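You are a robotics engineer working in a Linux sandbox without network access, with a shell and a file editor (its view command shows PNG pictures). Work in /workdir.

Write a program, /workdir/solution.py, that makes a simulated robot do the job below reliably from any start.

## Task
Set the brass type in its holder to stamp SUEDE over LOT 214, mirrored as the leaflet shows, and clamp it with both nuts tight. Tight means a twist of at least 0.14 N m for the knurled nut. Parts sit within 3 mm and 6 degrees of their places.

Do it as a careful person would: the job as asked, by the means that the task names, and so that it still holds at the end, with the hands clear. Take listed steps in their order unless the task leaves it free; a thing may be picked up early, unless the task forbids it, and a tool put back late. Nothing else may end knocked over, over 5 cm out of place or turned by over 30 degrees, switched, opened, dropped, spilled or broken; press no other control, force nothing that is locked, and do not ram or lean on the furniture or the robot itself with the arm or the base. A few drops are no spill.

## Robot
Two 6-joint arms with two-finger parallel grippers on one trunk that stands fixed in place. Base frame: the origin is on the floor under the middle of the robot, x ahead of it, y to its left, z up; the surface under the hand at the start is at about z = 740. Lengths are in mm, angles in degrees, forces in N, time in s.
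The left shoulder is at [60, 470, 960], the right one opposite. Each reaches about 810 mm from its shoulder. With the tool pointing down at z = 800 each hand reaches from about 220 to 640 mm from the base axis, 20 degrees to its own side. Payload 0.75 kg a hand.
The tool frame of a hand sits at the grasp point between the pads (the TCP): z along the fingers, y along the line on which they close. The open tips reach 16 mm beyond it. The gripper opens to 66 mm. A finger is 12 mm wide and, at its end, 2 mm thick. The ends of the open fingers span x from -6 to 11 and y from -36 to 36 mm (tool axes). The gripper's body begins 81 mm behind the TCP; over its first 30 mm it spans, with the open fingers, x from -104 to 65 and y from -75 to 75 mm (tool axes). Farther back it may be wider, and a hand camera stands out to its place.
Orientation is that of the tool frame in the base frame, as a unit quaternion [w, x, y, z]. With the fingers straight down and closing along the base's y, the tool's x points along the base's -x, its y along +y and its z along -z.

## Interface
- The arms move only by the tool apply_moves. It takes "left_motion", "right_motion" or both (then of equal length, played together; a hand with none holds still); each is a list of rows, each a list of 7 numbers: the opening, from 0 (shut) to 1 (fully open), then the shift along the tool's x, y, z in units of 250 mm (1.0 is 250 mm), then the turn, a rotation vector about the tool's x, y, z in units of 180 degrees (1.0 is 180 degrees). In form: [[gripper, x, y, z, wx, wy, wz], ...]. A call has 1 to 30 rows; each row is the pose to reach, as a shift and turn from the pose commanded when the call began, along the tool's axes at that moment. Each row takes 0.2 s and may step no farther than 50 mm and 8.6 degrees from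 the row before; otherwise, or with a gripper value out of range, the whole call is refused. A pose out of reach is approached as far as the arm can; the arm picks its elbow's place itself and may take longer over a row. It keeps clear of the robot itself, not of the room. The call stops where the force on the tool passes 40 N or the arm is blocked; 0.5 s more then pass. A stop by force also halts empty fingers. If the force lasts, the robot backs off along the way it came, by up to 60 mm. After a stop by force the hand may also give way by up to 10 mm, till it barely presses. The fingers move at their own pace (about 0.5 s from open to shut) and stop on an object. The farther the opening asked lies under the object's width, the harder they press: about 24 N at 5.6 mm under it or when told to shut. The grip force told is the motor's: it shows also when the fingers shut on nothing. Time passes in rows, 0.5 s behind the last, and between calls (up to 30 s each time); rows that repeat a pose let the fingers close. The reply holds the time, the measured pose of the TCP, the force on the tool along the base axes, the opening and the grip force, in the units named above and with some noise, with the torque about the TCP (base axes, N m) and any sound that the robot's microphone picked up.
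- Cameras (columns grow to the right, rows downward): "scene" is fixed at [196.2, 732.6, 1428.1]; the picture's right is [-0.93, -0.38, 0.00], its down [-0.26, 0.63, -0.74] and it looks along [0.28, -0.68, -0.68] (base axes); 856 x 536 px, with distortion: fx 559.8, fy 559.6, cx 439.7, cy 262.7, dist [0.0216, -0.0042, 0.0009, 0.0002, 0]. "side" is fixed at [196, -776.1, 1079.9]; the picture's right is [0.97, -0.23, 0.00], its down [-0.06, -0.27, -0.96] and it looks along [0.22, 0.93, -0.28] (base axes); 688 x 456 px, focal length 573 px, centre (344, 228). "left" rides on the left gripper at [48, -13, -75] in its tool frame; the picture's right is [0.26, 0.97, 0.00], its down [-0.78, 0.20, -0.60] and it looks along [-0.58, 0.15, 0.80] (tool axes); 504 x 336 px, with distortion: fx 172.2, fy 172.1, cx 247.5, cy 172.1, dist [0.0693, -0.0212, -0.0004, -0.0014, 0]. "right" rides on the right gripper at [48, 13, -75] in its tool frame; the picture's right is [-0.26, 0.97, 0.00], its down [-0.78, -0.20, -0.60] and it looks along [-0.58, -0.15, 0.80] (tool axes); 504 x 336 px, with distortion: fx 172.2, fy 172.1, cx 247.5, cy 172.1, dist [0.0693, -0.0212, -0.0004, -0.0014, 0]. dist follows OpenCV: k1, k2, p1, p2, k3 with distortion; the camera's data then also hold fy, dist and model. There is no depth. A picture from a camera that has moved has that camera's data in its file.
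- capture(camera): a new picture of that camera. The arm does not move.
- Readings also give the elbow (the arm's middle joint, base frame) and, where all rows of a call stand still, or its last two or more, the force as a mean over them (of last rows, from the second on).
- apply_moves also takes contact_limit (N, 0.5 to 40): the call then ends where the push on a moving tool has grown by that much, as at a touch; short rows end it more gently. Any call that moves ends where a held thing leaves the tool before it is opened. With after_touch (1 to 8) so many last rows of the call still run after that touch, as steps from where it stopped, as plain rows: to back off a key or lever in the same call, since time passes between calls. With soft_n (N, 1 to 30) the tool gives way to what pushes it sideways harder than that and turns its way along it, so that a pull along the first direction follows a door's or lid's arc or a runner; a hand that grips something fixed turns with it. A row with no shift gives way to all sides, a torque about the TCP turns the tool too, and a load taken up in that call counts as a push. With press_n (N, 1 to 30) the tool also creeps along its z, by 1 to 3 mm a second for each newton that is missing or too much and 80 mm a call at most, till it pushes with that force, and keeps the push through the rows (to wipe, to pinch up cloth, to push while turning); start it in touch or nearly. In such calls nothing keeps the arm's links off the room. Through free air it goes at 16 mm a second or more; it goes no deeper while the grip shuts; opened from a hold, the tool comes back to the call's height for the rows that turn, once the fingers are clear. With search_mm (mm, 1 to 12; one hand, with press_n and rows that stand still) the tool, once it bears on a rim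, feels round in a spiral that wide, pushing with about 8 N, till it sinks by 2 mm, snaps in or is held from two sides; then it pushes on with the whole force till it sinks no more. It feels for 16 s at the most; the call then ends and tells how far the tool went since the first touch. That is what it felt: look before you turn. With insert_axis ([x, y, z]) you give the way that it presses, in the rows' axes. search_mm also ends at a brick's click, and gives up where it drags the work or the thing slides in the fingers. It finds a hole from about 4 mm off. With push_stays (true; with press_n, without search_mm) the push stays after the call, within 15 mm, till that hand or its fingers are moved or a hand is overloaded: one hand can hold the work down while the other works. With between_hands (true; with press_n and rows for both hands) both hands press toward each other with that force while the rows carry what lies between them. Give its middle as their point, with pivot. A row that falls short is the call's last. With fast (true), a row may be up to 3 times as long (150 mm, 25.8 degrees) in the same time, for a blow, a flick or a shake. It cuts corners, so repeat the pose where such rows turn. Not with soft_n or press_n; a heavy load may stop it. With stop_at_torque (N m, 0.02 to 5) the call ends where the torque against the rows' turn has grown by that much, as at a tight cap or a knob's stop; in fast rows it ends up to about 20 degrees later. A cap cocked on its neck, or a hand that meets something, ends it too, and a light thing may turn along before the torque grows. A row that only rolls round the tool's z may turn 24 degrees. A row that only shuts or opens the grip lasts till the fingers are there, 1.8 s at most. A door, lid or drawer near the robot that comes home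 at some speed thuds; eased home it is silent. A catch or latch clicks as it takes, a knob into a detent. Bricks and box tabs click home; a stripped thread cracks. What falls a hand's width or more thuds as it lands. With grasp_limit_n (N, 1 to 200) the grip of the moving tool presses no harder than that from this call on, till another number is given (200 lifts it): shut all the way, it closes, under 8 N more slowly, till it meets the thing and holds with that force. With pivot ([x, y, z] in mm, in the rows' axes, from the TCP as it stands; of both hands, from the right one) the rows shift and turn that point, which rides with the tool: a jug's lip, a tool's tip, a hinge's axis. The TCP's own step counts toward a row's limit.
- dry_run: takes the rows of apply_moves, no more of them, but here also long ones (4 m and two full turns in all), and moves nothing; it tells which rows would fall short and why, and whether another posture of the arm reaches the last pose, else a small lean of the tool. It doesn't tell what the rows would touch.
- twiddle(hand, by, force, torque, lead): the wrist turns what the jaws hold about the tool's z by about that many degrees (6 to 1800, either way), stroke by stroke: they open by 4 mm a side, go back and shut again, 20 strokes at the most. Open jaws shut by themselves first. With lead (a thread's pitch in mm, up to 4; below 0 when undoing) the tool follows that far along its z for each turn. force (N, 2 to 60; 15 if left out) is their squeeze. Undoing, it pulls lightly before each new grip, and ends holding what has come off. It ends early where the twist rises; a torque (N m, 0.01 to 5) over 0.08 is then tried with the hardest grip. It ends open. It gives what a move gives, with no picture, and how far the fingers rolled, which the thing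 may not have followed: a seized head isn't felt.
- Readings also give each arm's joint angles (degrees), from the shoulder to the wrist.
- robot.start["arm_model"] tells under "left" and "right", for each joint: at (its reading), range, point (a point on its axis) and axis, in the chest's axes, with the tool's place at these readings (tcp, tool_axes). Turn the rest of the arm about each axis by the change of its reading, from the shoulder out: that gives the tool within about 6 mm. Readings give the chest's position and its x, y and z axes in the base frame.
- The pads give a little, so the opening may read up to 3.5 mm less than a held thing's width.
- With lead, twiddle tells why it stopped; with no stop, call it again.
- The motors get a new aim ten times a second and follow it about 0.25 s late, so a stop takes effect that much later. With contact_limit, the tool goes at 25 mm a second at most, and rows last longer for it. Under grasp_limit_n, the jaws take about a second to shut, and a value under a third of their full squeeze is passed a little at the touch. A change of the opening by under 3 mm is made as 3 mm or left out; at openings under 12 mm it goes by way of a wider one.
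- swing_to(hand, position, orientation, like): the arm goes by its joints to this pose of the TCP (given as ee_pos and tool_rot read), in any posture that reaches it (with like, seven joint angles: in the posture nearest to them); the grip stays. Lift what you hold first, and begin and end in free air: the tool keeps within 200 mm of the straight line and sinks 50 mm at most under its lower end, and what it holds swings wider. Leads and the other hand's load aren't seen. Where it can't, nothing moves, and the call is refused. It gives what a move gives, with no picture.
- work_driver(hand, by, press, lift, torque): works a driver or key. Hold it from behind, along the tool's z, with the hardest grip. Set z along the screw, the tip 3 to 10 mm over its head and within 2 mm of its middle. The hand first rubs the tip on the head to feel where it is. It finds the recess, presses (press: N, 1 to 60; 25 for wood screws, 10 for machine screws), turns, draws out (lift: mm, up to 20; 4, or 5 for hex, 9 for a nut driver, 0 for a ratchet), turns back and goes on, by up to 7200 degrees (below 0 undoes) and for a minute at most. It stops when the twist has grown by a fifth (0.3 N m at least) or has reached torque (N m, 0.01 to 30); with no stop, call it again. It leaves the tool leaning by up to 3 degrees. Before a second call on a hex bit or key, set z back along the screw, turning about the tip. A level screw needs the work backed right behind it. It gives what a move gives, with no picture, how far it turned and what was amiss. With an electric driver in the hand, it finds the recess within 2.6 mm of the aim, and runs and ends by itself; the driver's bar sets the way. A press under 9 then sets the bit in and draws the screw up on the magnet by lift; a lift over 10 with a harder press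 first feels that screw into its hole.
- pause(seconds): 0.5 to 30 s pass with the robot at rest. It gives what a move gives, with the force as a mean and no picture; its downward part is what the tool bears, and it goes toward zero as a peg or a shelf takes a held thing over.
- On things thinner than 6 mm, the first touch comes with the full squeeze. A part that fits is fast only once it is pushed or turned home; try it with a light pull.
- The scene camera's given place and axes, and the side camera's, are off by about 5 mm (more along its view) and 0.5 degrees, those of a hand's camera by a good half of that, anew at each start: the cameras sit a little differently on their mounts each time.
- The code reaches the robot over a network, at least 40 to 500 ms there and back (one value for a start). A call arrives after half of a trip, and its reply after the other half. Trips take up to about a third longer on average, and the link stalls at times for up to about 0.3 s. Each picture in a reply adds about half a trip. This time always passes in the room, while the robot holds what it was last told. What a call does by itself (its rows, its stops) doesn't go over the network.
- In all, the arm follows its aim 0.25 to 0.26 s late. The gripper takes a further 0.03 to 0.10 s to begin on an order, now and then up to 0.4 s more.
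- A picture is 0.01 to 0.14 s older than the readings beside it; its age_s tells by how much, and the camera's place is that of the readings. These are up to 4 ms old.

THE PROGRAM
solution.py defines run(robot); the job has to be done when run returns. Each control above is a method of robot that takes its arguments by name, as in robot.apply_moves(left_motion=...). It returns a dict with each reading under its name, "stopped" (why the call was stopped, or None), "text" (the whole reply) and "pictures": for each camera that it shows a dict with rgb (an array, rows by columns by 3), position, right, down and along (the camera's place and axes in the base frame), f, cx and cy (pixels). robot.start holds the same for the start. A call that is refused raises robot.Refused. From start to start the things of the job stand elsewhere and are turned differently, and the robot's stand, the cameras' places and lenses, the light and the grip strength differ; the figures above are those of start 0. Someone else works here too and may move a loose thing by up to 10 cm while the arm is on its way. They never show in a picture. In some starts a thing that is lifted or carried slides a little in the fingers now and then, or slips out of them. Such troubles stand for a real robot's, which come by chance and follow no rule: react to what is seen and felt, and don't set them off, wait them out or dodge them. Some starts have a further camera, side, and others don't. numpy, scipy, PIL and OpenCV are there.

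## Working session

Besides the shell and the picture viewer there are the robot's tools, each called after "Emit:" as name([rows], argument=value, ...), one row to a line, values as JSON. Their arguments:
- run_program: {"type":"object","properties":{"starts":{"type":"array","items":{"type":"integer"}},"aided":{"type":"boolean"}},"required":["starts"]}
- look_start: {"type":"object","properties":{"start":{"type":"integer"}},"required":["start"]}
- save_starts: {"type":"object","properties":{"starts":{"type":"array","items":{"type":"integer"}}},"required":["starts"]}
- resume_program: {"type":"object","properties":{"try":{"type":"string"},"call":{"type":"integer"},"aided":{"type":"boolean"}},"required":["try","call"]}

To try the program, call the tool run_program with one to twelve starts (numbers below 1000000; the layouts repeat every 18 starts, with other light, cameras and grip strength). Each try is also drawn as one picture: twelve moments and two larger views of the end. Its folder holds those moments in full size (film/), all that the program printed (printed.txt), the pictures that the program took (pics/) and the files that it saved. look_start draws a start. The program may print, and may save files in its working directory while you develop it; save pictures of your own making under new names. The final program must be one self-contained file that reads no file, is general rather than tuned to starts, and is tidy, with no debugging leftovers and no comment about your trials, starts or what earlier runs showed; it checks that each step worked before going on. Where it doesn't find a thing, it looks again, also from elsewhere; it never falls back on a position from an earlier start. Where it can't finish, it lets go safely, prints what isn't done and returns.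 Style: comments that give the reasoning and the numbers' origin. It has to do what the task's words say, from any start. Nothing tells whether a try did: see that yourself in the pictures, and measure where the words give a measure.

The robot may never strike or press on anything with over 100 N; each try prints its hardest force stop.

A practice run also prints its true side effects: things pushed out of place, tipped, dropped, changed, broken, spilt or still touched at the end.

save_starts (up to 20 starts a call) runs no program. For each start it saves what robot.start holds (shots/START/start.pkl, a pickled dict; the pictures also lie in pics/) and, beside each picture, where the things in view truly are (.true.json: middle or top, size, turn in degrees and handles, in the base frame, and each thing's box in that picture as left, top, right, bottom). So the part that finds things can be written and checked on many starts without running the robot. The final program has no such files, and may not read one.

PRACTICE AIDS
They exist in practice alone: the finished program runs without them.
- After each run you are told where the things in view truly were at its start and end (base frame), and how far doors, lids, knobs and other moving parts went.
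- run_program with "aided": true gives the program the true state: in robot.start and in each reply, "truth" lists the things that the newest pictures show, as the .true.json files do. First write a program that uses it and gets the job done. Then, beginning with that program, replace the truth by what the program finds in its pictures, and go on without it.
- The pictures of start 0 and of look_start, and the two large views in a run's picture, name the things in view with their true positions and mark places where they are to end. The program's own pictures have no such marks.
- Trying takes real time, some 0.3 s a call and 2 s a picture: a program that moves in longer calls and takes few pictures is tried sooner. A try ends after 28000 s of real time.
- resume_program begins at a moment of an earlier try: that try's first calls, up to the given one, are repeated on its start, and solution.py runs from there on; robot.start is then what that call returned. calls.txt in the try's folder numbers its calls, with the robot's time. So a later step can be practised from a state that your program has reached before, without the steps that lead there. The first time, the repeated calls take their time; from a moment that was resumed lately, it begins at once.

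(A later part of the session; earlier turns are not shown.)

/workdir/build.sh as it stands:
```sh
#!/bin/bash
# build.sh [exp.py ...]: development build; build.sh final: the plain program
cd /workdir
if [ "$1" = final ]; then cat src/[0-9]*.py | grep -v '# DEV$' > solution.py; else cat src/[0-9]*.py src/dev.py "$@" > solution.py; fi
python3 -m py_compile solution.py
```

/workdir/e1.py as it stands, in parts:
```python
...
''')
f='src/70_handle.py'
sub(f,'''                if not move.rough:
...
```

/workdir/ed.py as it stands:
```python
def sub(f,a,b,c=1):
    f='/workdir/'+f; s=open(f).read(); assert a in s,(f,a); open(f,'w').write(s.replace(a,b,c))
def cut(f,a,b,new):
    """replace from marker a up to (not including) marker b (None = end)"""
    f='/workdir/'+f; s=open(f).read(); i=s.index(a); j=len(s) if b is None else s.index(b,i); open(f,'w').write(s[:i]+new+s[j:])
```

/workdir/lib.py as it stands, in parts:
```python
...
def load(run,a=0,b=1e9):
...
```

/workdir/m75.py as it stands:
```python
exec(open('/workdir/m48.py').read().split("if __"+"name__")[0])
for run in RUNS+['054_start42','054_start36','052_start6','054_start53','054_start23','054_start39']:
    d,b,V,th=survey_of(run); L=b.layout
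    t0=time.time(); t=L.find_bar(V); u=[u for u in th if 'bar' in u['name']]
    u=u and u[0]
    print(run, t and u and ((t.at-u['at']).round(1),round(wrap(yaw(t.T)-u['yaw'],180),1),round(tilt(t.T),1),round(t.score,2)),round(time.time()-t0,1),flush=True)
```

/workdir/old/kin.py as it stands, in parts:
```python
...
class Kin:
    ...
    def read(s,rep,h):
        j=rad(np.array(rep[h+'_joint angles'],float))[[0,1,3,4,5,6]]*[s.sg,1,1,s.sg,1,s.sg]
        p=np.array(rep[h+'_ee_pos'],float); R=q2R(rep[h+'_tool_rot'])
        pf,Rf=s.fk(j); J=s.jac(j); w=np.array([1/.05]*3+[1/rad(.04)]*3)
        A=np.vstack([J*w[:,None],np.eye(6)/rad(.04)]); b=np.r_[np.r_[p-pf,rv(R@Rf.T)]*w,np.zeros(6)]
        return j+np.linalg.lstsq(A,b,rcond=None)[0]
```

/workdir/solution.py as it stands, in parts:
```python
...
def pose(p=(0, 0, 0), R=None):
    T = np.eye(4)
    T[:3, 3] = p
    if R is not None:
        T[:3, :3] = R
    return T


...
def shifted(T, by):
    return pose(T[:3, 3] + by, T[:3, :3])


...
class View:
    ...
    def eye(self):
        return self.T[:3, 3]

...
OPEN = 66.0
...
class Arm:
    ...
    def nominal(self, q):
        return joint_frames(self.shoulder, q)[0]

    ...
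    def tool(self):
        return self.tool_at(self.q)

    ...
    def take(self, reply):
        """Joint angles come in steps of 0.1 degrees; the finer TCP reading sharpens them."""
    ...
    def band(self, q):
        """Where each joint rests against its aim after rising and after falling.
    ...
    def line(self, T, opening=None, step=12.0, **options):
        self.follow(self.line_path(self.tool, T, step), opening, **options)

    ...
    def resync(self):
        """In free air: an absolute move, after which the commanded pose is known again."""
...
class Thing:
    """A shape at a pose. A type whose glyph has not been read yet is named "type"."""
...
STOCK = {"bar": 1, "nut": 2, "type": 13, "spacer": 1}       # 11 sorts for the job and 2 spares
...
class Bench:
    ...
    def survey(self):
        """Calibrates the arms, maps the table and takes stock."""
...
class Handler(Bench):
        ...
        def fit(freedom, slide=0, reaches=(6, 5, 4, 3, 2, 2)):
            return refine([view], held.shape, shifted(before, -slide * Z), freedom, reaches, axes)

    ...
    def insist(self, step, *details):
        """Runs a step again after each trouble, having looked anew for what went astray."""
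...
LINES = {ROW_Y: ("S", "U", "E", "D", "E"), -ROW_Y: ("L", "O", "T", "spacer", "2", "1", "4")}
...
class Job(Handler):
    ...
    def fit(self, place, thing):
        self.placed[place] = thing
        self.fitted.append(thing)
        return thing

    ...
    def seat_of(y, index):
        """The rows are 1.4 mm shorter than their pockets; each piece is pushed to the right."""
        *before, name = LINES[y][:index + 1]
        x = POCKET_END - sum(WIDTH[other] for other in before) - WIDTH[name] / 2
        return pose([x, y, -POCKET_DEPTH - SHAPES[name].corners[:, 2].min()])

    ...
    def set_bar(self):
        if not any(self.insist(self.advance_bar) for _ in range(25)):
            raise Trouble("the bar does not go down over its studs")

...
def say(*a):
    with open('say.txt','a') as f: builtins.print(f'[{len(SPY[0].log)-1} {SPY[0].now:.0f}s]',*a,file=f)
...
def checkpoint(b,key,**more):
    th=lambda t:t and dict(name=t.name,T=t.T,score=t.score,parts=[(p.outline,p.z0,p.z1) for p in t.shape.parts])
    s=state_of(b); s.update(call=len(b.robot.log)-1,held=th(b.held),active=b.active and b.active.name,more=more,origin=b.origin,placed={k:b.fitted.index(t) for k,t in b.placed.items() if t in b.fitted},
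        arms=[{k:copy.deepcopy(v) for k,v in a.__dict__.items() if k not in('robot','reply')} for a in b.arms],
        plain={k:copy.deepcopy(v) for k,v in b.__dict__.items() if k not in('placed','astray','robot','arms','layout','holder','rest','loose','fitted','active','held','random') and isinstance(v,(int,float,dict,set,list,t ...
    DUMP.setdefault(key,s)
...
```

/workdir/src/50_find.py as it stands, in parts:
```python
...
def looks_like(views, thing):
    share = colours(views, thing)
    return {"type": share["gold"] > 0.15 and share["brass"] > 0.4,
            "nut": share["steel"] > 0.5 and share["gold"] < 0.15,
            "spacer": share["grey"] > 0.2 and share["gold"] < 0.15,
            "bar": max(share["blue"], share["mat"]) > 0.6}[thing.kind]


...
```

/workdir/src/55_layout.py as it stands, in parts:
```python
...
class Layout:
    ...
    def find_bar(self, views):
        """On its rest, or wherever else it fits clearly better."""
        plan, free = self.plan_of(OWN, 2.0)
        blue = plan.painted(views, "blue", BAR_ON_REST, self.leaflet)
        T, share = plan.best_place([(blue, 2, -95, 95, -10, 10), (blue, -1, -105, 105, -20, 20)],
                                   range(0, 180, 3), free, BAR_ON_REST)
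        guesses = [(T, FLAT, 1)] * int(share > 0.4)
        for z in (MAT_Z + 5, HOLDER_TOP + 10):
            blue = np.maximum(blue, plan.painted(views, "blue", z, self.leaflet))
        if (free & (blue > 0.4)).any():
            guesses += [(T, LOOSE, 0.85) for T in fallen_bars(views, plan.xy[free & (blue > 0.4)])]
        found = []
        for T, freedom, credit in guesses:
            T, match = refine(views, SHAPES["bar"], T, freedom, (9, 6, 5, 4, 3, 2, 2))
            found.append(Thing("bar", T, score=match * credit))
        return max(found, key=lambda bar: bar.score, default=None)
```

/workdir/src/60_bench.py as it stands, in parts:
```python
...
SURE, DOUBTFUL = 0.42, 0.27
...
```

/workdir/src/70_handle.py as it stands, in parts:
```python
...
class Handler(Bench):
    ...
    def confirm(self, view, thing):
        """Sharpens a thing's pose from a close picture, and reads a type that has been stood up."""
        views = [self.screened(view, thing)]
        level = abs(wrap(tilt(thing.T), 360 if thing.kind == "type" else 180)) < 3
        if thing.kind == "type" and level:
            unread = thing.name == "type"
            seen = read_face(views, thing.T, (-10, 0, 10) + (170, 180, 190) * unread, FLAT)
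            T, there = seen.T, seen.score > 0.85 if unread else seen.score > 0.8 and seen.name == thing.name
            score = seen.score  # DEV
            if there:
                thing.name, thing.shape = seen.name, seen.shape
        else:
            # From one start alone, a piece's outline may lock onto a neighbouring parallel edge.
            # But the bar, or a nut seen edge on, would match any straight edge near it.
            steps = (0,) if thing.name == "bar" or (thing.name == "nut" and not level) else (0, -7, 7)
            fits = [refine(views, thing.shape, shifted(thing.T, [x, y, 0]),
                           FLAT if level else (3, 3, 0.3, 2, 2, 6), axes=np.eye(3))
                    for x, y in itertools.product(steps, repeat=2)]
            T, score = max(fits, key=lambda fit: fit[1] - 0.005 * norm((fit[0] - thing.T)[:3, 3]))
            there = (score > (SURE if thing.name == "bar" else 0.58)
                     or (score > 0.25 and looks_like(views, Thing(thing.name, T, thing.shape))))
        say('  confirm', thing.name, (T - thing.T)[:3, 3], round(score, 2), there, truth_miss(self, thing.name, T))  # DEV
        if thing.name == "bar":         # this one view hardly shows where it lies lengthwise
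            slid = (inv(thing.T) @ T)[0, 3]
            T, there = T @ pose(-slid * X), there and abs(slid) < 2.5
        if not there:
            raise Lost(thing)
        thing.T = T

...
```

View /workdir/tmp.png

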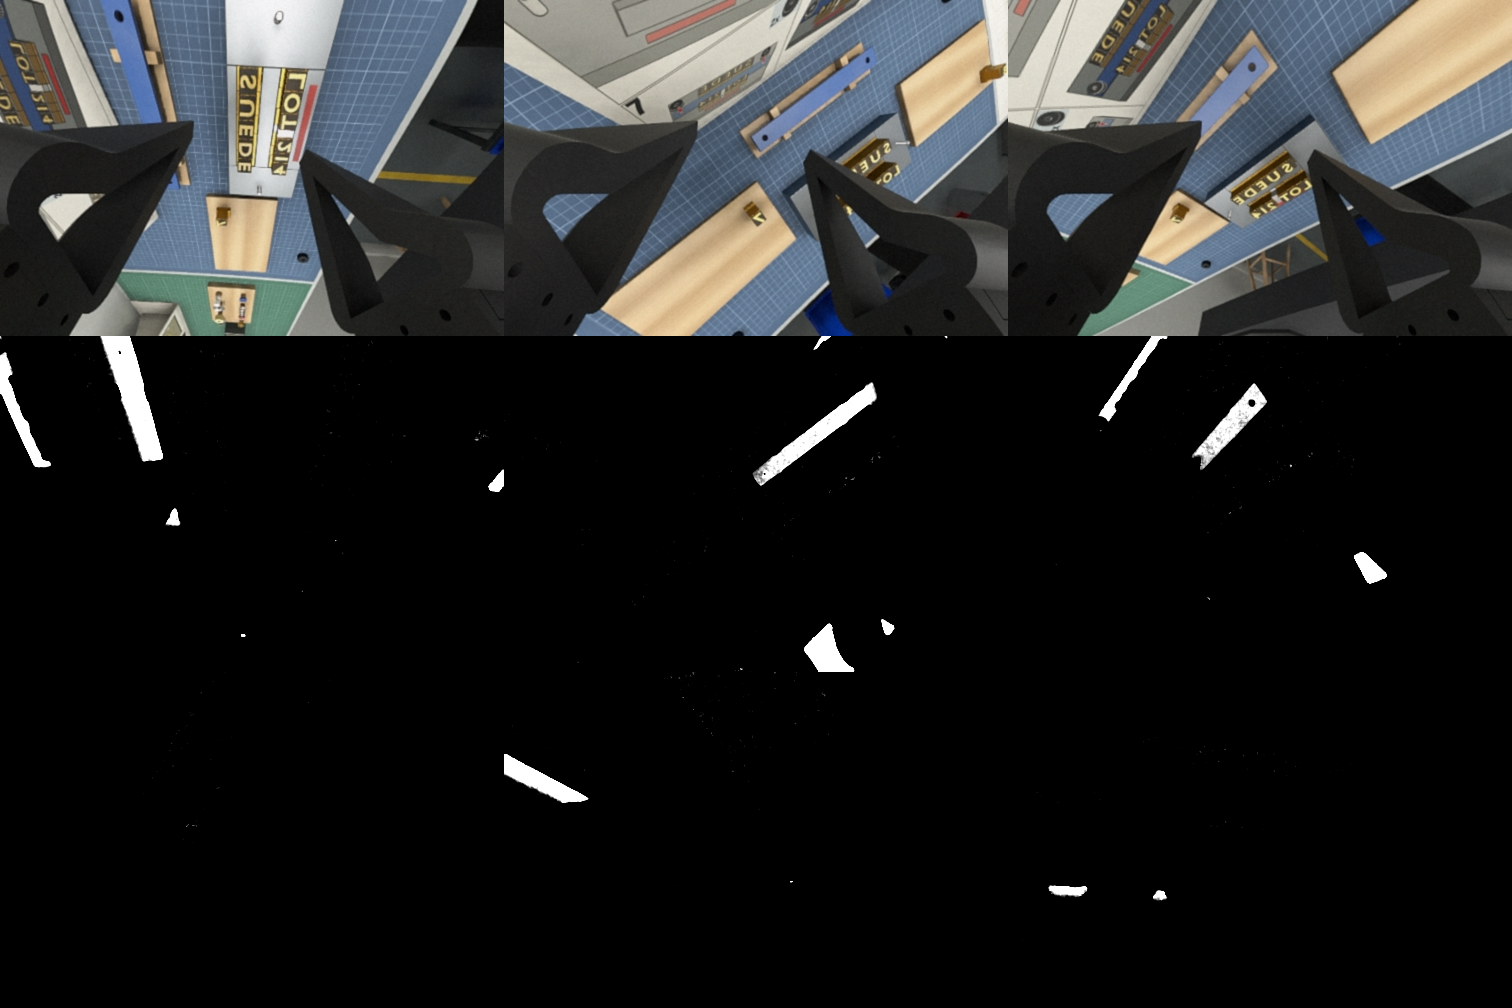

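```bash
cd /workdir && python3 - <<'E'
from ed import *
sub('src/55_layout.py','''        return max(found, key=lambda bar: bar.score, default=None)''','''        return max((bar for bar in found if bar.score > DOUBTFUL), key=lambda bar: bar.score, default=None)''')
sub('src/70_handle.py','''            there = (score > (SURE if thing.name == "bar" else 0.58)''','''            there = (score > (SURE if thing.name == "bar" else 0.58)''')
sub('src/50_find.py','''            "bar": max(share["blue"], share["mat"]) > 0.6}[thing.kind]''','''            "bar": share["blue"] > 0.5}[thing.kind]''')
E
timeout 550 python3 m75.py 2>&1 | sed 's/np.float64//g; s/array//' | awk '{printf "%s | ", $0; if (NR%2==0) print ""}'
```

```text
040_start21 (([ 0.6, -0.7,  0.3]), (0.3), (0.1), (0.42)) 5.7 | 040_start24 (([ 0.4, -0.3,  0.2]), (0.2), (0.1), (0.56)) 5.7 | 
040_start26 (([-0.4,  0.4,  0.2]), (0.3), (0.1), (0.53)) 5.9 | 040_start27 (([-1. ,  0.2,  0.2]), (-0.2), (0.1), (0.52)) 6.0 | 
040_start28 (([-0.5, -0.5,  0.3]), (0.6), (0.1), (0.52)) 6.0 | 040_start29 (([0.3, 0.5, 0.3]), (-0.2), (0.0), (0.55)) 5.7 | 
041_start18 (([-0.5, -0.6,  0.3]), (0.2), (0.0), (0.41)) 5.8 | 041_start30 (([-0.5, -0. ,  0.3]), (0.4), (0.0), (0.55)) 5.7 | 
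041_start31 (([0.1, 0.1, 0.3]), (-0.2), (0.0), (0.48)) 5.7 | 041_start32 (([-0.1, -0.3,  0.2]), (0.1), (0.1), (0.49)) 5.7 | 
041_start33 (([-0.5,  0.3,  0.3]), (0.1), (0.0), (0.46)) 5.6 | 041_start34 (([-0.8, -0.1,  0.2]), (-0.1), (0.0), (0.53)) 5.7 | 
035_start4 (([-0.3,  0.2,  0.3]), (0.3), (0.1), (0.47)) 5.7 | 035_start7 (([0.2, 0.6, 0.2]), (-0.4), (0.0), (0.49)) 5.7 | 
036_start1 (([-0.1,  0.6,  0.3]), (0.5), (0.0), (0.45)) 5.7 | 036_start2 (([-0.6, -0.7,  0.3]), (0.1), (0.0), (0.47)) 5.6 | 
036_start5 (([2.7, 0.6, 0.3]), (1.5), (0.1), (0.36)) 5.6 | 039_start0 (([-0.5, -0.5,  0.2]), (0.1), (0.1), (0.5)) 5.1 | 
039_start2 (([-0.7, -0.6,  0.3]), (0.0), (0.0), (0.48)) 5.3 | 039_start5 (([2.6, 0.6, 0.3]), (1.6), (0.1), (0.35)) 5.1 | 
039_start17 (([0.9, 0.3, 0.3]), (-0.2), (0.0), (0.42)) 5.5 | 054_start42 (([ 0.4, -0.4,  0.3]), (0.0), (0.0), (0.45)) 5.3 | 
054_start36 (([-0.5, -0.5,  0.2]), (0.2), (0.1), (0.47)) 5.2 | 052_start6 (([ 0.4, -0.2,  0.3]), (0.1), (0.1), (0.47)) 5.2 | 
054_start53 (([0.8, 0.4, 0.3]), (-0.2), (0.1), (0.43)) 5.2 | 054_start23 (([0.2, 0.3, 0.3]), (0.1), (0.0), (0.54)) 5.1 | 
054_start39 (([ 0.4, -0.7,  0.3]), (0.2), (0.0), (0.55)) 5.2 | 
```

```bash
cd /workdir && python3 - <<'E'
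from ed import *
sub('src/55_layout.py','bar.score > DOUBTFUL','bar.score > 0.2')
E
cat exp30.py src/dev.py; sed -n 400,415p runs/062_start148/calls.txt | cut -c1-150; cat runs/065_start148/say.txt 2>/dev/null | head -5; ls exp*.py
```

```text
def main(spy):
    b=restore(spy,STATE)
    for a in b.arms:
        if a is b.active: a.resync()
    steps=[("setting the type", b.set_type),("laying on the bar", b.set_bar),
           ("tightening the first nut", lambda: b.set_nut(STUD_X)),("tightening the second nut", lambda: b.set_nut(-STUD_X))]
    for name,f in steps[FIRST:LAST]:
        say('STEP',name); checkpoint(b,name); f()
    b.insist(b.stand_back)

# ---- development only
import pickle, time, traceback, builtins
np.set_printoptions(precision=2,suppress=True,linewidth=170)
class Spy:
    def __init__(s,r): s.r=r; s.start=r.start; s.Refused=r.Refused; s.log=[('start',{},r.start)]; s.truth=r.start.get('truth'); s.now=0
    def __getattr__(s,name):
        def call(**kw):
            rep=getattr(s.r,name)(**kw); slim=dict(rep,pictures={c:{k:v for k,v in p.items() if k!='rgb'} for c,p in rep.get('pictures',{}).items()})
            s.log.append((name,kw,slim)); s.now=rep.get('time_s',s.now); return rep
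        return call
VIEWS=[]; DUMP={}; SPY=[]
def say(*a):
    with open('say.txt','a') as f: builtins.print(f'[{len(SPY[0].log)-1} {SPY[0].now:.0f}s]',*a,file=f)
_look=Arm.look
def look(self,*a,**k):
    v=_look(self,*a,**k); v.meta=dict(call=len(self.robot.log)-1,T=v.T,arm=self.name,gains=self.gains,gap=self.gap,cam=self.camera,q=v.q,located=v.located); VIEWS.append(v.meta); return v
Arm.look=look
_place=Arm.place
def place(self,v):
    _place(self,v)
    if hasattr(v,'meta'): v.meta.update(T=v.T,cam=self.camera)
Arm.place=place
FOLLOW=DUMP['follow']=[]
_follow=Arm.follow
def follow(self,path,opening=None,ease=True,learning=.35,**o):
    q0,free=self.q,learning>0; _follow(self,path,opening,ease,learning,**o)
    FOLLOW.append(dict(call=len(self.robot.log)-1,arm=self.name,q0=q0,path=path,q=self.q,bias=self.bias.copy(),ease=ease,free=free,cmd=self.command,shoulder=self.shoulder))
Arm.follow=follow
def state_of(b):
    th=lambda t:t and dict(name=t.name,T=t.T,score=t.score,parts=[(p.outline,p.z0,p.z1) for p in t.shape.parts])
    L=b.layout
    return dict(fits=[a.fit.copy() for a in b.arms],sight=[list(a.sightings) for a in b.arms],bias=[a.bias.copy() for a in b.arms],
        layout=L and dict(low=L.low,high=L.high,middle=L.middle,front=L.front,fixtures=[th(t) for t in L.fixtures]),
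        holder=th(b.holder),rest=th(b.rest),loose=[th(t) for t in b.loose],fitted=[th(t) for t in b.fitted])
def checkpoint(b,key,**more):
    th=lambda t:t and dict(name=t.name,T=t.T,score=t.score,parts=[(p.outline,p.z0,p.z1) for p in t.shape.parts])
    s=state_of(b); s.update(call=len(b.robot.log)-1,held=th(b.held),active=b.active and b.active.name,more=more,origin=b.origin,placed={k:b.fitted.index(t) for k,t in b.placed.items() if t in b.fitted},
        arms=[{k:copy.deepcopy(v) for k,v in a.__dict__.items() if k not in('robot','reply')} for a in b.arms],
        plain={k:copy.deepcopy(v) for k,v in b.__dict__.items() if k not in('placed','astray','robot','arms','layout','holder','rest','loose','fitted','active','held','random') and isinstance(v,(int,float,dict,set,list,tuple))})
    DUMP.setdefault(key,s)
def thing_of(t):
    if t is None: return None
    if t['name'] in SHAPES: return Thing(t['name'],t['T'],score=t['score'])
    parts=[Prism(*p) for p in t['parts']]
    return Thing(t['name'],t['T'],Shape(parts,[p.edges(1.8) if t['name']=='type' else p.edges(200) for p in parts]),t['score'])
def restore(spy,s):
    b=Job.__new__(Job); b.travel_z=TRAVEL_Z; b.robot=spy; b.arms=[]; b.random=np.random.default_rng(0); b.__dict__.update(s.get('plain',{}))
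    for a in s['arms']:
        arm=Arm.__new__(Arm); arm.__dict__.update(a); arm.robot=spy; b.arms.append(arm)
        if arm.name+'_ee_pos' in spy.start: arm.take(spy.start)
    L=b.layout=Layout.__new__(Layout); L.__dict__.update(s['layout']); L.fixtures=[thing_of(t) for t in L.fixtures]
    L.leaflet=L.fixtures[0]; L.boards=[t for t in L.fixtures if t.name=='board']
    b.holder,b.rest,b.held=(thing_of(s[k]) for k in ('holder','rest','held'))
    b.loose=[thing_of(t) for t in s['loose']]; b.fitted=[thing_of(t) for t in s['fitted']]
    b.astray=[]; b.placed={k:b.fitted[i] for k,i in s.get('placed',{}).items()}; b.origin=s.get('origin')
    b.active={a.name:a for a in b.arms}.get(s['active']); return b
def dump(spy):
    import resource
    say('END cpu',round(time.process_time()),'MB',resource.getrusage(0).ru_maxrss//1024)
    pickle.dump(dict(log=spy.log,views=VIEWS,dump=DUMP),open('log.pkl','wb'))
def truth_miss(b,name,T):
    """estimate minus the nearest true thing, in the frame tied to the holder"""
    rep=b.robot.log[-1][2]
    if not rep.get('truth'): return ''
    th=rep['truth']; th=th['things'] if isinstance(th,dict) else th
    h=[t for t in th if 'holder' in t['name']]
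    if h and 'off' not in DUMP and b.holder: DUMP['off']=(apply(b.holder.T,[0,-3.1,0])-h[0]['centre'])*[1,1,0]
    if 'off' not in DUMP or not th: return ''
    t=min(th,key=lambda t:norm(T[:3,3]-DUMP['off']-t['centre']))
    return f"true{T[:3,3]-DUMP['off']-t['centre']} yaw {wrap(yaw(T)-t['yaw'],180):.0f} tilt {tilt(T):.0f}/{t['tilt']}"
real_run=run
def main(spy): real_run(spy)
def run(robot):
    spy=Spy(robot); SPY.append(spy)
    try: main(spy)
    except Exception as e:
        say(traceback.format_exc()); builtins.print('EXC',repr(e)[:100])
    finally: dump(spy)
400 892.8 s apply_moves
401 895.4 s apply_moves
402 895.6 s capture
403 898.1 s apply_moves
404 898.4 s capture
405 903.3 s apply_moves
406 908.1 s apply_moves
407 909.6 s apply_moves
408 911.4 s apply_moves
409 913.9 s apply_moves
410 914.2 s capture
411 916.5 s apply_moves
412 916.8 s capture
413 920.1 s apply_moves
414 920.4 s capture
415 923.3 s apply_moves
exp1.py
exp10.py
exp11.py
exp12.py
exp2.py
exp20.py
exp21.py
exp22.py
exp3.py
exp30.py
exp31.py
exp32.py
exp4.py
exp40.py
exp41.py
exp5.py
exp6.py
exp7.py
exp8.py
exp9.py
explib.py
```

```bash
cd /workdir && cat src/65_plan.py; grep -n "ON_EDGE" -B2 -A6 src/40_shapes.py
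```

```text
# ---------------------------------------------------------------- planning how to move a thing

LEANS = np.arange(0, 360, 7.5)      # the directions of approach about a line of closing
APPROACH, RELEASE = 12.0, 7.0       # how much wider than a thing the fingers come and go
EXTRA_MOVE = 3.0                    # the cost of a move; a lean of 30 degrees costs 1
# Places of the fingertips against the middle of a pinch: to the side of it, and past it.
FINGERTIPS = np.array(list(itertools.product(PAD_X / 2 * np.arange(-3, 4), (0,), (4.5, 3.2, 2, 0.5, -1))))
LOOSE_HOLD = (FINGERTIPS[:, 0] / 8) ** 2 + ((4.5 - FINGERTIPS[:, 2]) / 6) ** 2


def bar_pinches(along, most_roll):
    """Across the bar. Up to the 13 degrees of its section's diagonal, it stays as the pads meet it."""
    lines = [about(X, roll) @ Y * s for roll in range(-most_roll, most_roll + 1, 5) for s in (1, -1)]
    return [(line, along * X, abs(line) @ [0, BAR_WIDTH, BAR_HEIGHT], 20 * abs(line[2])) for line in lines]


def pinches(thing):
    """Where the pads may take a thing: line of closing, middle (in its own axes), width, cost."""
    if thing.name == "nut":
        return [(about(Z, a) @ Y, 0 * Z, NUT, 0) for a in range(0, 360, 20)]
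    if thing.shape is ON_EDGE:
        return [(s * Y, 0 * Z, BAR_HEIGHT, 0) for s in (1, -1)]
    if thing.name == "bar":
        return bar_pinches(0, 10)
    (foot, body), top = thing.shape.parts, 10 if thing.name == "spacer" else FACE
    middle, width = Z * (body.z0 + body.z1) / 2, 2 * body.outline[1, 0] + 0.4
    holds = [(Y, middle, BODY, 0), (X, middle, width, 0)]
    if tilt(thing.T) > 60:          # a pad on the face is a last resort
        holds.append((Z, Z * (foot.z0 + top) / 2, top - foot.z0, 9))
    return [(s * line, *rest) for line, *rest in holds for s in (1, -1)]


def rough_pinches(thing):
    """Askew or off the middle: good enough to bring a thing nearer, but not to fit it."""
    if thing.shape is ON_EDGE:
        return [(line, along * X, *rest) for line, _, *rest in pinches(thing) for along in (15, -15, 35, -35)]
    if thing.name == "bar":
        return [hold for along in (0, 35, -35) for hold in bar_pinches(along, 30)]
    up, corners, holds = thing.T[2, :3], thing.shape.parts[-1].corners, []
    spins = (0,) if thing.name == "nut" else (-28, -14, 0, 14, 28)
    for (line, middle, width, cost), spin, roll in itertools.product(pinches(thing), spins, (-24, -12, 0, 12, 24)):
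        skew = about(up, spin) @ about(unit(np.cross(up, line)), roll) @ line
        holds.append((skew, middle, width + np.ptp(corners @ skew) - np.ptp(corners @ line),
                      cost + (spin / 20) ** 2 + (roll / 12) ** 2))
    return holds


def from_above(line):
    """The tool's axes for closing along a line, with the fingers as steep as they can be."""
    side = X if abs(line[2]) == 1 else unit(np.cross(Z, line))
    return np.array([side, line, np.cross(side, line)]).T


class Move(NamedTuple):
    """An arm takes a thing at the tool pose `grasp` and brings it to `target`."""

    arm: Arm
    grasp: np.ndarray       # in the thing's axes, like the pinch's line and middle
    line: np.ndarray
    middle: np.ndarray
    width: float
    target: np.ndarray
    rest: np.ndarray        # where the thing comes to rest from there
    final: bool
    rough: bool = False


class Planner:
    """The cheapest chain of moves that takes a thing to one of its goals.

    Far places can be reached only with a leaning hand, and a piece that lies on its side must
    be stood up, so a thing may have to be put down on a free spot and taken anew. The states
    are its present pose, the goals and a set of such resting poses; a grip joins two states if
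    it is within reach at both. Clearances are checked only along the best chain.
    """

    def __init__(self, bench, thing, holds, goals, rests=(), lean_cost=1.0):
        self.bench, self.thing = bench, thing
        self.states = np.array([thing.T, *goals, *rests])
        self.final = np.isin(np.arange(len(self.states)), 1 + np.arange(len(goals)))
        self.grips = [(arm, pose(middle, from_above(line) @ about(Y, lean)), width, cost)
                      for arm in bench.arms for line, middle, width, cost in holds for lean in LEANS]
        self.frames = np.array([grip[1] for grip in self.grips])
        self.checked = {}

        level = self.costs()
        self.take = level + [cost + 0.2 * (arm is not bench.active) for arm, _, _, cost in self.grips]
        self.put, self.tip = level.copy(), np.zeros(level.shape)
        # Put down tipped about the line of closing, it falls onto its base, if that leaves
        # 8 degrees to toppling. The tool then stands as for a neighbouring lean.
        size = np.ptp(thing.shape.corners, axis=0)
        limit = deg(np.arctan2(np.where(abs(self.frames[:, 1, 1]) > 0.5, size[0], size[1]), size[2])) - 8
        for steps in () if thing.name == "bar" else range(-6, 7):
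            cost = np.roll(level.reshape(-1, len(LEANS)), -steps, 1).reshape(level.shape) + abs(steps) / 2
            better = (cost < self.put) & (abs(steps) * LEANS[1] <= limit) & ~self.final[:, None]
            self.tip[better], self.put[better] = steps * LEANS[1], cost[better]
        self.put[0] = np.inf
        self.put[self.final] *= lean_cost
        if not goals:                   # it is only to be stood up, anywhere
            self.final[1:] = self.states[1:, 2, 2] > 0.99

    def costs(self):
        """For each state and grip: the tool's lean, the nearness of limits and of the table's
        edge, and a stretched elbow, with which the arm scatters most."""
        T = self.states[:, None] @ (self.frames @ pose([-PAD_X, 0, 3 - TIP]))
        cost = np.full(T.shape[:2], np.inf)
        for arm in self.bench.arms:
            steep = (T[..., 2, 2] < -np.cos(rad(53))) & [grip[0] is arm for grip in self.grips]
            low = T[steep]
            slack = arm.slack(np.array([low, pose(45 * Z) @ low, low @ pose(-45 * Z)])).min(0)
            palm = (low[:, 2, :3] @ PALM_CORNERS.T).min(1) + low[:, 2, 3] - MAT_Z
            lean = deg(np.arccos(-low[:, 2, 2].clip(-1, 1)))
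            stretch = ramp(deg(arm.joints_for(low)[:, 2]), 65, 29)
            cost[steep] = np.where((slack > 0) & (palm > 7), (lean / 30) ** 2 + ramp(slack, 10, 0)
                                   + 2 * ramp(palm, 25, 7) + 2 * stretch ** 2, np.inf)
        return cost + ramp(self.states[:, :1, 3] - self.bench.layout.low[0], EDGE_ZONE, 0) ** 2

    def to_go(self):
        """The cost from each state to a goal, and from holding each grip; by value iteration."""
        to_go = np.where(self.final, 0, np.inf)
        for _ in range(5):
            holding = (self.put + to_go[:, None]).min(0)
            to_go = np.where(self.final, 0, (self.take + holding).min(1) + EXTRA_MOVE)
        return to_go, holding

    def best_chain(self):
        """(from, grip, to) for each move; empty if there is none."""
        to_go, holding = self.to_go()
        chain, state = [], 0
        while np.isfinite(to_go[0]) and not self.final[state]:
            grip = np.argmin(self.take[state] + holding)
            chain.append((state, grip, np.argmin(self.put[:, grip] + to_go)))
            state = chain[-1][2]
        return chain

    def target(self, state, grip):
        T, corners = self.states[state], self.thing.shape.corners
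        R = about((T @ self.frames[grip])[:3, 1], self.tip[state, grip]) @ T[:3, :3]
        lift = (corners @ T[2, :3]).min() - (corners @ R[2]).min()
        if self.thing.name == "bar":    # held askew, it has one finger under it
            lift += BAR_WIDTH * abs(self.frames[grip][2, 1])
        return pose(T[:3, 3] + lift * Z, R)

    def grasps(self, grip):
        """The tool's poses in the thing's axes for each of the fingertips' places."""
        frame = self.frames[grip]
        grasps = frame @ [pose(place - [PAD_X, 0, TIP]) for place in FINGERTIPS]
        if self.thing.name == "bar":
            # No finger fits between bar and type, so the tips go no deeper than its underside.
            # Held off its middle it droops, so what touches it is centred.
            pads = apply(grasps[0], finger_points(self.grips[grip][2], range(12))[:, :, ::2].reshape(2, -1, 3))
            deeper = frame[:3, 2] * (pads[..., 2].min(1).max() + BAR_HEIGHT / 2 - 0.3) / -frame[2, 2]
            touching = (pads + deeper)[abs(pads[..., 2] + deeper[2]) < BAR_HEIGHT / 2]
            grasps = pose(deeper + X * (frame[0, 3] - touching[:, 0].mean())) @ grasps
        return grasps

    def crowding(self, taking, state, grip):
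        """What each place of the fingertips costs at one end of a move; the best is charged once."""
        if (taking, state, grip) not in self.checked:
            width, grasps = self.grips[grip][2], self.grasps(grip)
            poses = (self.states[state] if taking else self.target(state, grip)) @ grasps
            wide = width + (APPROACH if taking else RELEASE)
            if self.thing.name == "bar":
                usable = (FINGERTIPS[:, 0] == 0) & (FINGERTIPS[:, 2] > 3)
            elif self.thing.name == "nut":          # on the wrist's axis
                usable = (FINGERTIPS[:, 0] == PAD_X) & (FINGERTIPS[:, 2] > 0)
            else:                                   # off the piece's own foot
                fingers = finger_points(width + 3, range(0, 24, 2)).reshape(-1, 3)
                usable = np.array([self.thing.shape.distance(apply(T, fingers)).min() > 1.4 for T in grasps])
            room = np.where(usable, 20.0, 0)
            # The open hand comes and goes along its fingers, the loaded one straight up and down.
            for height, (way, gap) in itertools.product((0, 7, 18, 35), ((-poses[0, :3, 2], wide), (Z, width - 1))):
                if (room > 0.6).any():
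                    raised = pose(way * height) @ poses[room > 0.6]
                    room[room > 0.6] = np.minimum(room[room > 0.6], self.bench.room(raised, gap, [self.thing]))
            cost = np.where(room > 0.6, 2 * ramp(room, 3, 0) ** 2, np.inf) + LOOSE_HOLD
            (self.take if taking else self.put)[state, grip] += max(cost.min() - 0.3, 0)
            self.checked[taking, state, grip] = cost
        return self.checked[taking, state, grip]

    def first_move(self):
        """None if there is no way."""
        while len(self.checked) < 1500:
            chain, known = self.best_chain(), len(self.checked)
            if not chain:
                break
            costs = [self.crowding(True, start, grip) + self.crowding(False, end, grip)
                     for start, grip, end in chain]
            blocked = [link for link, cost in zip(chain, costs) if np.isinf(cost.min())]
            if len(self.checked) == known and blocked:      # each end is free, but not for one hold
                self.put[blocked[0][2], blocked[0][1]] = np.inf
            elif len(self.checked) == known:
                _, grip, end = chain[0]
                arm, frame, width, _ = self.grips[grip]
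                return Move(arm, self.grasps(grip)[costs[0].argmin()], frame[:3, 1], frame[:3, 3], width,
                            self.target(end, grip), self.states[end], self.final[end])
        return None
154-SHAPES.update(spacer=piece_shape(9, -10, 9.8), nut=nut_shape(), bar=bar_shape(), rest=rest_shape(),
155-              holder=holder_shape())
156:ON_EDGE = on_edge_shape()
157-BLANKS = {width: piece_shape(width, -13, 10.6) for width in (12, 15, 17, 19, 22)}
158-
159-
160-class Thing:
161-    """A shape at a pose. A type whose glyph has not been read yet is named "type"."""
162-
```

```bash
cd /workdir && cat src/30_arm.py; ls shots | tr '\n' ' '
```

```text
# ---------------------------------------------------------------- the arm

# From arm_model: upper arm (300 mm long, cranked by 59.55), forearm, wrist to TCP.
UPPER, CRANK, FOREARM, HAND = 305.85, np.arctan2(59.55, 300), 300.0, 199.8
# Joints: heading, shoulder, elbow, forearm roll, wrist pitch, wrist roll. These limits stay
# inside the real ones, and off the stretched elbow and the straight wrist.
LOWEST, HIGHEST = rad([-150, -40, 29, -100, 14, -168]), rad([150, 67.5, 165, 100, 120, 168])
OPEN = 66.0
TRUNK_X = 180.0     # by dry_run, the robot keeps its hands ahead of x = 171 at the most
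# Small turns, the smallest first.
TWISTS = np.array([turn(v) for v in sorted(rad(list(itertools.product(np.arange(-3, 4) * 0.6, repeat=3))), key=norm)])


def joint_frames(shoulder, q):
    """Tool pose, and each joint's axis and a point on it."""
    heading = turn(Z * q[0])
    elbow = shoulder + heading @ [np.sin(q[1] + CRANK), 0, np.cos(q[1] + CRANK)] * UPPER
    fore = heading @ turn(Y * (q[1] + q[2] - np.pi / 2))
    wrist = elbow + fore[:, 0] * FOREARM
    hand = fore @ turn(X * q[3]) @ turn(Y * q[4])
    R = (hand @ turn(X * q[5]))[:, ::-1] * [-1, 1, 1]
    axes = np.array([Z, heading[:, 1], heading[:, 1], fore[:, 0], hand[:, 1], hand[:, 0]])
    points = np.array([shoulder, shoulder, elbow, wrist, wrist, wrist])
    return pose(wrist + hand[:, 0] * HAND, R), axes, points


def solve_joints(shoulder, T):
    """Elbow-up joint angles for tool poses (..., 4, 4); NaN where out of reach."""
    R = T[..., :3, :3]
    wrist = T[..., :3, 3] - R[..., 2] * HAND - shoulder
    out, span = norm(wrist[..., :2], axis=-1), norm(wrist, axis=-1)
    cosine = (UPPER ** 2 + span ** 2 - FOREARM ** 2) / (2 * UPPER * span)
    upper = np.arctan2(out, wrist[..., 2]) - np.arccos(np.where(cosine < 1, cosine, np.nan))
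    fore = np.arctan2(out - UPPER * np.sin(upper), wrist[..., 2] - UPPER * np.cos(upper))
    heading = np.arctan2(wrist[..., 1], wrist[..., 0])
    c, s = np.cos(heading), np.sin(heading)
    ahead = np.stack([c * np.sin(fore), s * np.sin(fore), np.cos(fore)], -1)
    side = np.stack([-s, c, 0 * c], -1)
    M = np.stack([ahead, side, np.cross(ahead, side)], -2) @ R
    return np.stack([heading, upper - CRANK, fore - upper + CRANK,
                     np.arctan2(M[..., 1, 2], -M[..., 2, 2]), np.arccos(M[..., 0, 2].clip(-1, 1)),
                     np.arctan2(M[..., 0, 1], -M[..., 0, 0])], -1)


def weight_torques(q):
    """Rough gravity torque on each joint (N m), for links of 0.8, 0.7 and 0.9 kg."""
    q1, q2, q3, q4 = (q[..., j] for j in range(1, 5))
    level, steep = np.sin(q1 + q2), -np.cos(q1 + q2)
    hand = 0.79 * (level * np.cos(q4) - steep * np.cos(q3) * np.sin(q4))
    elbow = 3.68 * level + hand
    return np.stack([0 * q1, 6.0 * np.sin(q1 + CRANK) + elbow, elbow,
                     -0.79 * level * np.sin(q3) * np.sin(q4),
                     0.79 * (level * np.cos(q3) * np.cos(q4) - steep * np.sin(q4)), 0 * q1], -1)


class Arm:
    """One arm with its camera. Poses are true ones, in the frame of the mat's grid.

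    The readings differ from the truth by joint offsets, wrist sag, the camera's seat and the
    grid's phase; all are fitted to the camera poses that the grid gives.
    """

    # Unknowns and their expected sizes: 6 joint offsets, wrist sag (per N m), the camera's
    # turn and shift on its seat, the shoulder's shift against the grid.
    SPREAD = np.r_[rad([0.7, 0.5, 0.5, 3, 3, 3, 0.1, 0.3, 0.3, 0.3]), 3.5, 3.5, 3.5, 30, 30, 1.5]
    TYPICAL = np.r_[np.zeros(6), rad(-0.2), np.zeros(9)]

    def __init__(self, robot, name):
        self.robot, self.name = robot, name
        self.side = 1.0 if name == "left" else -1.0
        start = robot.start
        model, chest = start["arm_model"][name], np.array(start["chest position"], float)
        self.shoulder = np.round(chest) + model["point"][1]
        self.gains = white_balance(start["pictures"][name]["rgb"])
        # The camera's nominal seat, as the robot's description gives it.
        right, along = [0.2561 * self.side, 0.9667, 0], [-0.5768, 0.153 * self.side, 0.8024]
        self.seat = pose([48.1, -12.8 * self.side, -74.2],
                         nearest_rotation(np.array([right, np.cross(along, right), along]).T))
        self.fit, self.sightings = self.TYPICAL.copy(), []
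        self.drift = np.zeros(3)        # what the last close picture left unexplained
        self.bias = np.zeros((2, 6))    # learnt corrections of the friction band's two edges
        self.trim = np.zeros(3)         # a further shift of the aim, learnt at one place
        self.opening = OPEN
        self.take(start)
        self.command = self.nominal(self.q - self.band(self.q).mean(0))

    # ---- kinematics and calibration

    def nominal(self, q):
        return joint_frames(self.shoulder, q)[0]

    def joint_errors(self, q):
        return self.fit[:6] + self.fit[6] * weight_torques(q) * [0, 0, 0, 1, 1, 0]

    def tool_at(self, q):
        return shifted(self.nominal(q + self.joint_errors(q)), self.fit[13:] + self.drift)

    @property
    def tool(self):
        return self.tool_at(self.q)

    @property
    def camera(self):
        """The camera's true pose in the tool frame."""
        return pose(self.seat[:3, 3] + self.fit[10:13], turn(self.fit[7:10]) @ self.seat[:3, :3])

    def joints_for(self, T):
        q = solve_joints(self.shoulder + self.fit[13:] + self.drift, T)
        return q - self.joint_errors(q)

    def slack(self, T):
        """Degrees left to the nearest joint limit at tool poses T; negative if out of reach.

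        The trunk is a limit too; 3 mm from it count as a degree.
        """
        q = self.joints_for(T)
        ahead = (T[..., 0, :3] @ PALM_CORNERS.T).min(-1) + T[..., 0, 3] - self.fit[13] - TRUNK_X
        return np.nan_to_num(np.minimum(deg(np.minimum(q - LOWEST, HIGHEST - q).min(-1)), ahead / 3), nan=-99)

    def calibrate(self):
        """Robust least squares over the sightings, to about 0.3 mm and 0.1 degrees each."""
        self.drift = np.zeros(3)
        precision = np.r_[np.full(3, 1 / 0.3), np.full(3, 1 / rad(0.1))]
        for scale in (1e3, 10, 4, 3) if len(self.sightings) < 12 else (3,):
            H, g = np.diag(self.SPREAD ** -2), (self.TYPICAL - self.fit) / self.SPREAD ** 2
            for q, seen in self.sightings:
                T, axes, points = joint_frames(self.shoulder + self.fit[13:], q + self.joint_errors(q))
                C, J = T @ self.camera, np.zeros((6, 16))
                J[:, :6] = np.c_[np.cross(axes, C[:3, 3] - points), axes].T
                J[:, 6] = J[:, 3:5] @ weight_torques(q)[3:5]
                J[3:, 7:10] = J[:3, 10:13] = T[:3, :3]
                J[:3, 13:] = np.eye(3)
                miss = np.r_[wrap(seen[:3, 3] - C[:3, 3], 50), turn_of(seen[:3, :3] @ C[:3, :3].T)]
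                J, miss = J * precision[:, None], miss * precision
                w = 1 / (1 + miss @ miss / 6 / scale ** 2)
                H, g = H + w * J.T @ J, g + w * J.T @ miss
            self.fit = self.fit + np.linalg.solve(H, g)

    def look(self):
        """Takes a picture, locates it on the grid if it can, and learns from that."""
        view = View(self.robot.capture(camera=self.name)["pictures"][self.name], self.gains)
        self.q = solve_joints(self.shoulder, view.T @ inv(self.seat))
        view.q, view.arm = self.q, self
        view.T = self.tool @ self.camera
        view = view.without(finger_solids(self.tool, self.gap))
        view.T = shifted(view.T, -self.drift)   # no single picture may decide which line is which
        view.located = locate_on_grid(view, rough=len(self.sightings) < 6)
        if view.located is not None:
            self.sightings.append((self.q, view.located))
            while len(self.sightings) > 40:     # the fit needs varied postures: thin out the most alike
                qs = np.array([q for q, _ in self.sightings])
                del self.sightings[(norm(qs[:, None] - qs, axis=-1) + 99 * np.tri(len(qs))).min(1).argmin()]
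            self.calibrate()
        self.place(view)
        self.drift = self.drift + (view.T @ inv(self.camera) - self.tool)[:3, 3]
        return view

    def place(self, view):
        """Gives the view its best known pose.

        The fit tells the camera's turn to 0.6 degrees. A sighting twice as far off rests on too
        little of the grid, as at the mat's edge.
        """
        view.T = self.tool_at(view.q) @ self.camera
        if view.located is not None and angle(view.located, view.T) < 1.2:
            view.T = pose(view.eye + wrap(view.located[:3, 3] - view.eye, 50), view.located[:3, :3])

    # ---- readings

    def take(self, reply):
        """Joint angles come in steps of 0.1 degrees; the finer TCP reading sharpens them."""
        self.reply = reply
        self.gap = reply[self.name + "_finger_gap"]
        q = rad(np.delete(reply[self.name + "_joint angles"], 2)) * np.where(
            [1, 0, 0, 1, 0, 1], -self.side, 1)
        T, axes, points = joint_frames(self.shoulder, q)
        w, x, y, z = reply[self.name + "_tool_rot"]
        miss = np.r_[reply[self.name + "_ee_pos"] - T[:3, 3],
                     turn_of(Rotation.from_quat([x, y, z, w]).as_matrix() @ T[:3, :3].T)]
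        precision = np.r_[np.full(3, rad(0.04) / 0.05), np.ones(3)]
        J = np.c_[np.cross(axes, T[:3, 3] - points), axes].T * precision[:, None]
        self.q = q + np.linalg.solve(J.T @ J + np.eye(6), J.T @ (miss * precision))

    # ---- motion

    def band(self, q):
        """Where each joint rests against its aim after rising and after falling.

        Friction and sag both grow with the load; the figures (degrees, and degrees per N m)
        are a line fit to the readings after free moves.
        """
        load = weight_torques(q)
        return self.bias + rad([[-0.17, -0.51, -0.57, -0.11, -0.17, -0.2]
                                + load * [0, 0.11, 0.18, 0.65, 0.4, 0],
                                [0.15, 0.51, 0.36, 0.14, 0.2, 0.14]
                                + load * [0, 0.28, 0.11, 0.65, 0.4, 0]])

    def aim_for(self, q, way):
        """The command that brings the joints to q, `way` being +1, -1 or 0 (at ease) for each."""
        low, high = self.band(q)
        return shifted(self.nominal(q - (low + high) / 2 + way * (high - low) / 2), self.trim)

    def send(self, commands, opening=None, hold=0, turning=8.2, touching=False, **options):
        """Plays commanded poses as rows, splitting those that step too far.

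        Friction alone reads as up to 35 N in a stretched arm. So where a touch is expected, a stop on
        force, on torque or at a joint's end is no fault; the caller judges by where the tool has got to.
        """
        if opening is not None:
            self.opening = float(np.clip(opening, 0, OPEN))
        rows, last = [], self.command
        for T in commands:
            parts = int(max(norm(T[:3, 3] - last[:3, 3]) / 48, angle(T, last) / turning)) + 1
            rows += [between(last, T, (k + 1) / parts) for k in range(parts)]
            last = T
        rows += [last] * hold
        for first in range(0, len(rows), 30):
            steps = [inv(self.command) @ T for T in rows[first:first + 30]]
            motion = np.round([[self.opening / OPEN, *T[:3, 3] / 250, *turn_of(T[:3, :3]) / np.pi]
                               for T in steps], 4)
            self.take(self.robot.apply_moves(**{self.name + "_motion": motion.tolist()}, **options))
            self.command = self.command @ pose(motion[-1, 1:4] * 250, turn(motion[-1, 4:] * np.pi))
            stopped = self.reply["stopped"]
            if stopped or "out of reach" in self.reply["text"]:
                # The robot has changed the command to the pose that holds the arm where it is.
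                # After a stop, that lies about three quarters of the sag over the reading.
                self.command = between(self.nominal(self.q), self.aim_for(self.q, 0), 0.75 if stopped else 1)
                if touching and (not stopped or "force" in stopped or "torque" in stopped):
                    say('  force stop', stopped)  # DEV
                    return
                raise Trouble(f"the {self.name} arm was stopped: {stopped or 'out of reach'}")

    def follow(self, path, opening=None, ease=True, learning=0.35, **options):
        """Goes through joint positions, one a row, leading each joint by its friction.

        With `ease` the aim ends in the middle of the friction band, where nothing creeps, but
        that last step jolts a stretched arm by millimetres. The band is corrected by a share
        (`learning`) of the miss; 0 suits moves into contact.
        """
        if learning:
            self.trim = np.zeros(3)
        path = np.vstack([self.q, path])
        if np.isnan(path).any():
            raise Trouble("a straight move leaves the arm's reach")
        ways = np.clip(np.diff(path, axis=0) / rad(0.04), -1, 1)
        commands = [self.aim_for(q, way) for q, way in zip(path, [ways[0], *ways])]
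        if ease:
            commands += [commands[-1], commands[-1], self.aim_for(path[-1], 0)]
        self.send(commands, opening, touching=not learning, **options)
        miss = self.q - path[-1]
        if learning and abs(miss).max() > rad(3):       # free moves end within a degree
            raise Trouble(f"the {self.name} arm did not get where it was sent")
        last_run = (np.diff(path, axis=0)[::-1] * np.cumprod(ways[::-1] * ways[-1] > 0, axis=0)).sum(0)
        way = ways[-1] * (abs(last_run) > rad(0.25))
        self.bias += learning * miss.clip(-rad(1), rad(1)) * abs(way) * np.where([way > 0, way < 0], 1, 0.55)

    def swing_path(self, start, end):
        """A straight line in joint space, at up to 35 mm and 7 degrees a row."""
        way = norm((self.tool_at(start) - self.tool_at(end))[:3, 3])
        rows = int(max(way / 35, deg(abs(end - start)).max() / 7)) + 1
        return start + np.outer(np.r_[np.arange(1, rows) / rows, 1 - 0.2 / rows, 1], end - start)

    def line_path(self, start, end, step):
        """A straight line between tool poses, at `step` mm a row; NaN where out of reach."""
        rows = int(max(norm((end - start)[:3, 3]) / step, angle(start, end) / 5)) + 1
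        return self.joints_for(np.array([between(start, end, (k + 1) / rows) for k in range(rows)]))

    def swing(self, q, opening=None, **options):
        self.follow(self.swing_path(self.q, q), opening, **options)

    def line(self, T, opening=None, step=12.0, **options):
        self.follow(self.line_path(self.tool, T, step), opening, **options)

    def nudge(self, T, step=2.0):
        """A short, slow line that may end in contact."""
        self.line(T, step=step, ease=False, learning=0)

    def approach(self, T, back, learning=0, **options):
        """Comes to T in a straight line from T shifted by `back`, with every joint moving.

        A joint that stands still is anywhere in its friction band, but one that moves is at the
        band's edge. So the tool also turns by a degree or two about the TCP on its way.
        """
        starts = np.tile(shifted(T, back), (len(TWISTS), 1, 1))
        starts[:, :3, :3] = TWISTS @ T[:3, :3]
        runs = deg(self.joints_for(T) - self.joints_for(starts))
        start = starts[np.argmax(np.nan_to_num(abs(runs) / [0.4, 0.5, 0.8, 0.8, 0.8, 0.8]).min(1).clip(0, 1))]
        shares = np.r_[0, np.linspace(0, 1, 5 + int(norm(back) / 10))]
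        self.follow(np.vstack([self.line_path(self.tool, start, 12),
                               self.joints_for(np.array([between(start, T, s) for s in shares]))]),
                    ease=False, learning=learning, **options)

    def settle(self, T, back, sideways, height, against=0 * Z, **options):
        """Repeats a short approach, which scatters by about 0.7 mm, until the TCP is close to T's.

        The aim is trimmed by the mean miss. A miss along `against` is meant, and doesn't count.
        """
        for tries in range(14):
            self.approach(T, back, **options)
            miss = (self.tool - T)[:3, 3]
            miss -= against * (miss @ against)
            allowance = 1 + 0.2 * max(tries - 3, 0)
            if norm(miss[:2]) < sideways * allowance and abs(miss[2]) < height * allowance:
                return
            if norm(miss) > 9:
                break
            self.trim = (self.trim - miss / (tries + 1.7)).clip(-5, 5)
        raise Trouble(f"the {self.name} arm does not get to its place")

    def grip(self, opening):
        for _ in range(3):              # a stop on force halts the fingers too
            self.send([], opening, hold=4, touching=True)
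            if not self.reply["stopped"]:
                return
        raise Trouble(f"the {self.name} hand is jammed")

    def spin(self, degrees, **options):
        """Rolls the wrist alone, so that the tool's axis stays where it is. Returns how far."""
        start, parts = self.q[5], int(abs(degrees) / 160) + 1
        for _ in range(parts):
            self.send([self.command @ pose(R=about(Z, degrees / parts))], turning=22, **options)
            if self.reply["stopped"]:
                return deg(self.q[5] - start)
        return degrees

    @property
    def twist(self):
        """The torque (N m) against a forward spin. It is the roll motor's alone, so only that
        joint's friction is in it: 0.03 on average, scattering by 0.045 from move to move."""
        return -np.dot(self.reply[self.name + "_moment"], self.nominal(self.q)[:3, 2])

    def resync(self):
        """In free air: an absolute move, after which the commanded pose is known again."""
        self.trim = np.zeros(3)
        T = self.aim_for(self.q, 0)
        x, y, z, w = Rotation.from_matrix(T[:3, :3]).as_quat().tolist()
        self.take(self.robot.swing_to(hand=self.name, position=T[:3, 3].tolist(),
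                                      orientation=[w, x, y, z],
                                      like=self.reply[self.name + "_joint angles"]))
        self.command = T
0 1 10 1000 1001 11 12 13 14 15 16 17 18 19 2 20 21 22 23 24 25 26 27 28 29 3 30 31 32 33 34 35 4 5 6 7 8 9 
```

Emit:
save_starts(starts=[148])

```text
shots/148: start.pkl, pics/000_scene.true.json, pics/000_right.true.json, pics/000_left.true.json, pics/000_side.true.json
```

```bash
cd /workdir && cat > exp42.py <<'E'
def main(spy):
    now=spy.start; spy.start=pickle.load(open('/workdir/shots/148/start.pkl','rb'))
    b=Job(spy)
    for a in b.arms:
        a.take(now); a.command=a.nominal(a.q-a.band(a.q).mean(0))
    a=min(b.arms,key=lambda a:a.tool[2,3]); a.resync(); a.line(shifted(a.tool,60*Z),OPEN)
    if a is b.arms[1]: pass
    global STOCK
    full=STOCK; STOCK={'nut':2}; b.survey(); STOCK=full
    for y,names in LINES.items():
        for i,n in enumerate(names): b.fit((y,i),Thing(n,b.holder.T@b.seat_of(y,i)))
    b.origin=np.eye(4)
    b.fit('bar',Thing('bar',b.holder.T@pose([0,0,20])))
    say('STEP bar'); checkpoint(b,'laying on the bar'); b.set_bar()
    say('STEP nut'); checkpoint(b,'nut'); b.insist(b.stand_back)
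E
./build.sh exp42.py && python3 -c "import ast;ast.parse(open('solution.py').read())"
```

```text
(no output)
```

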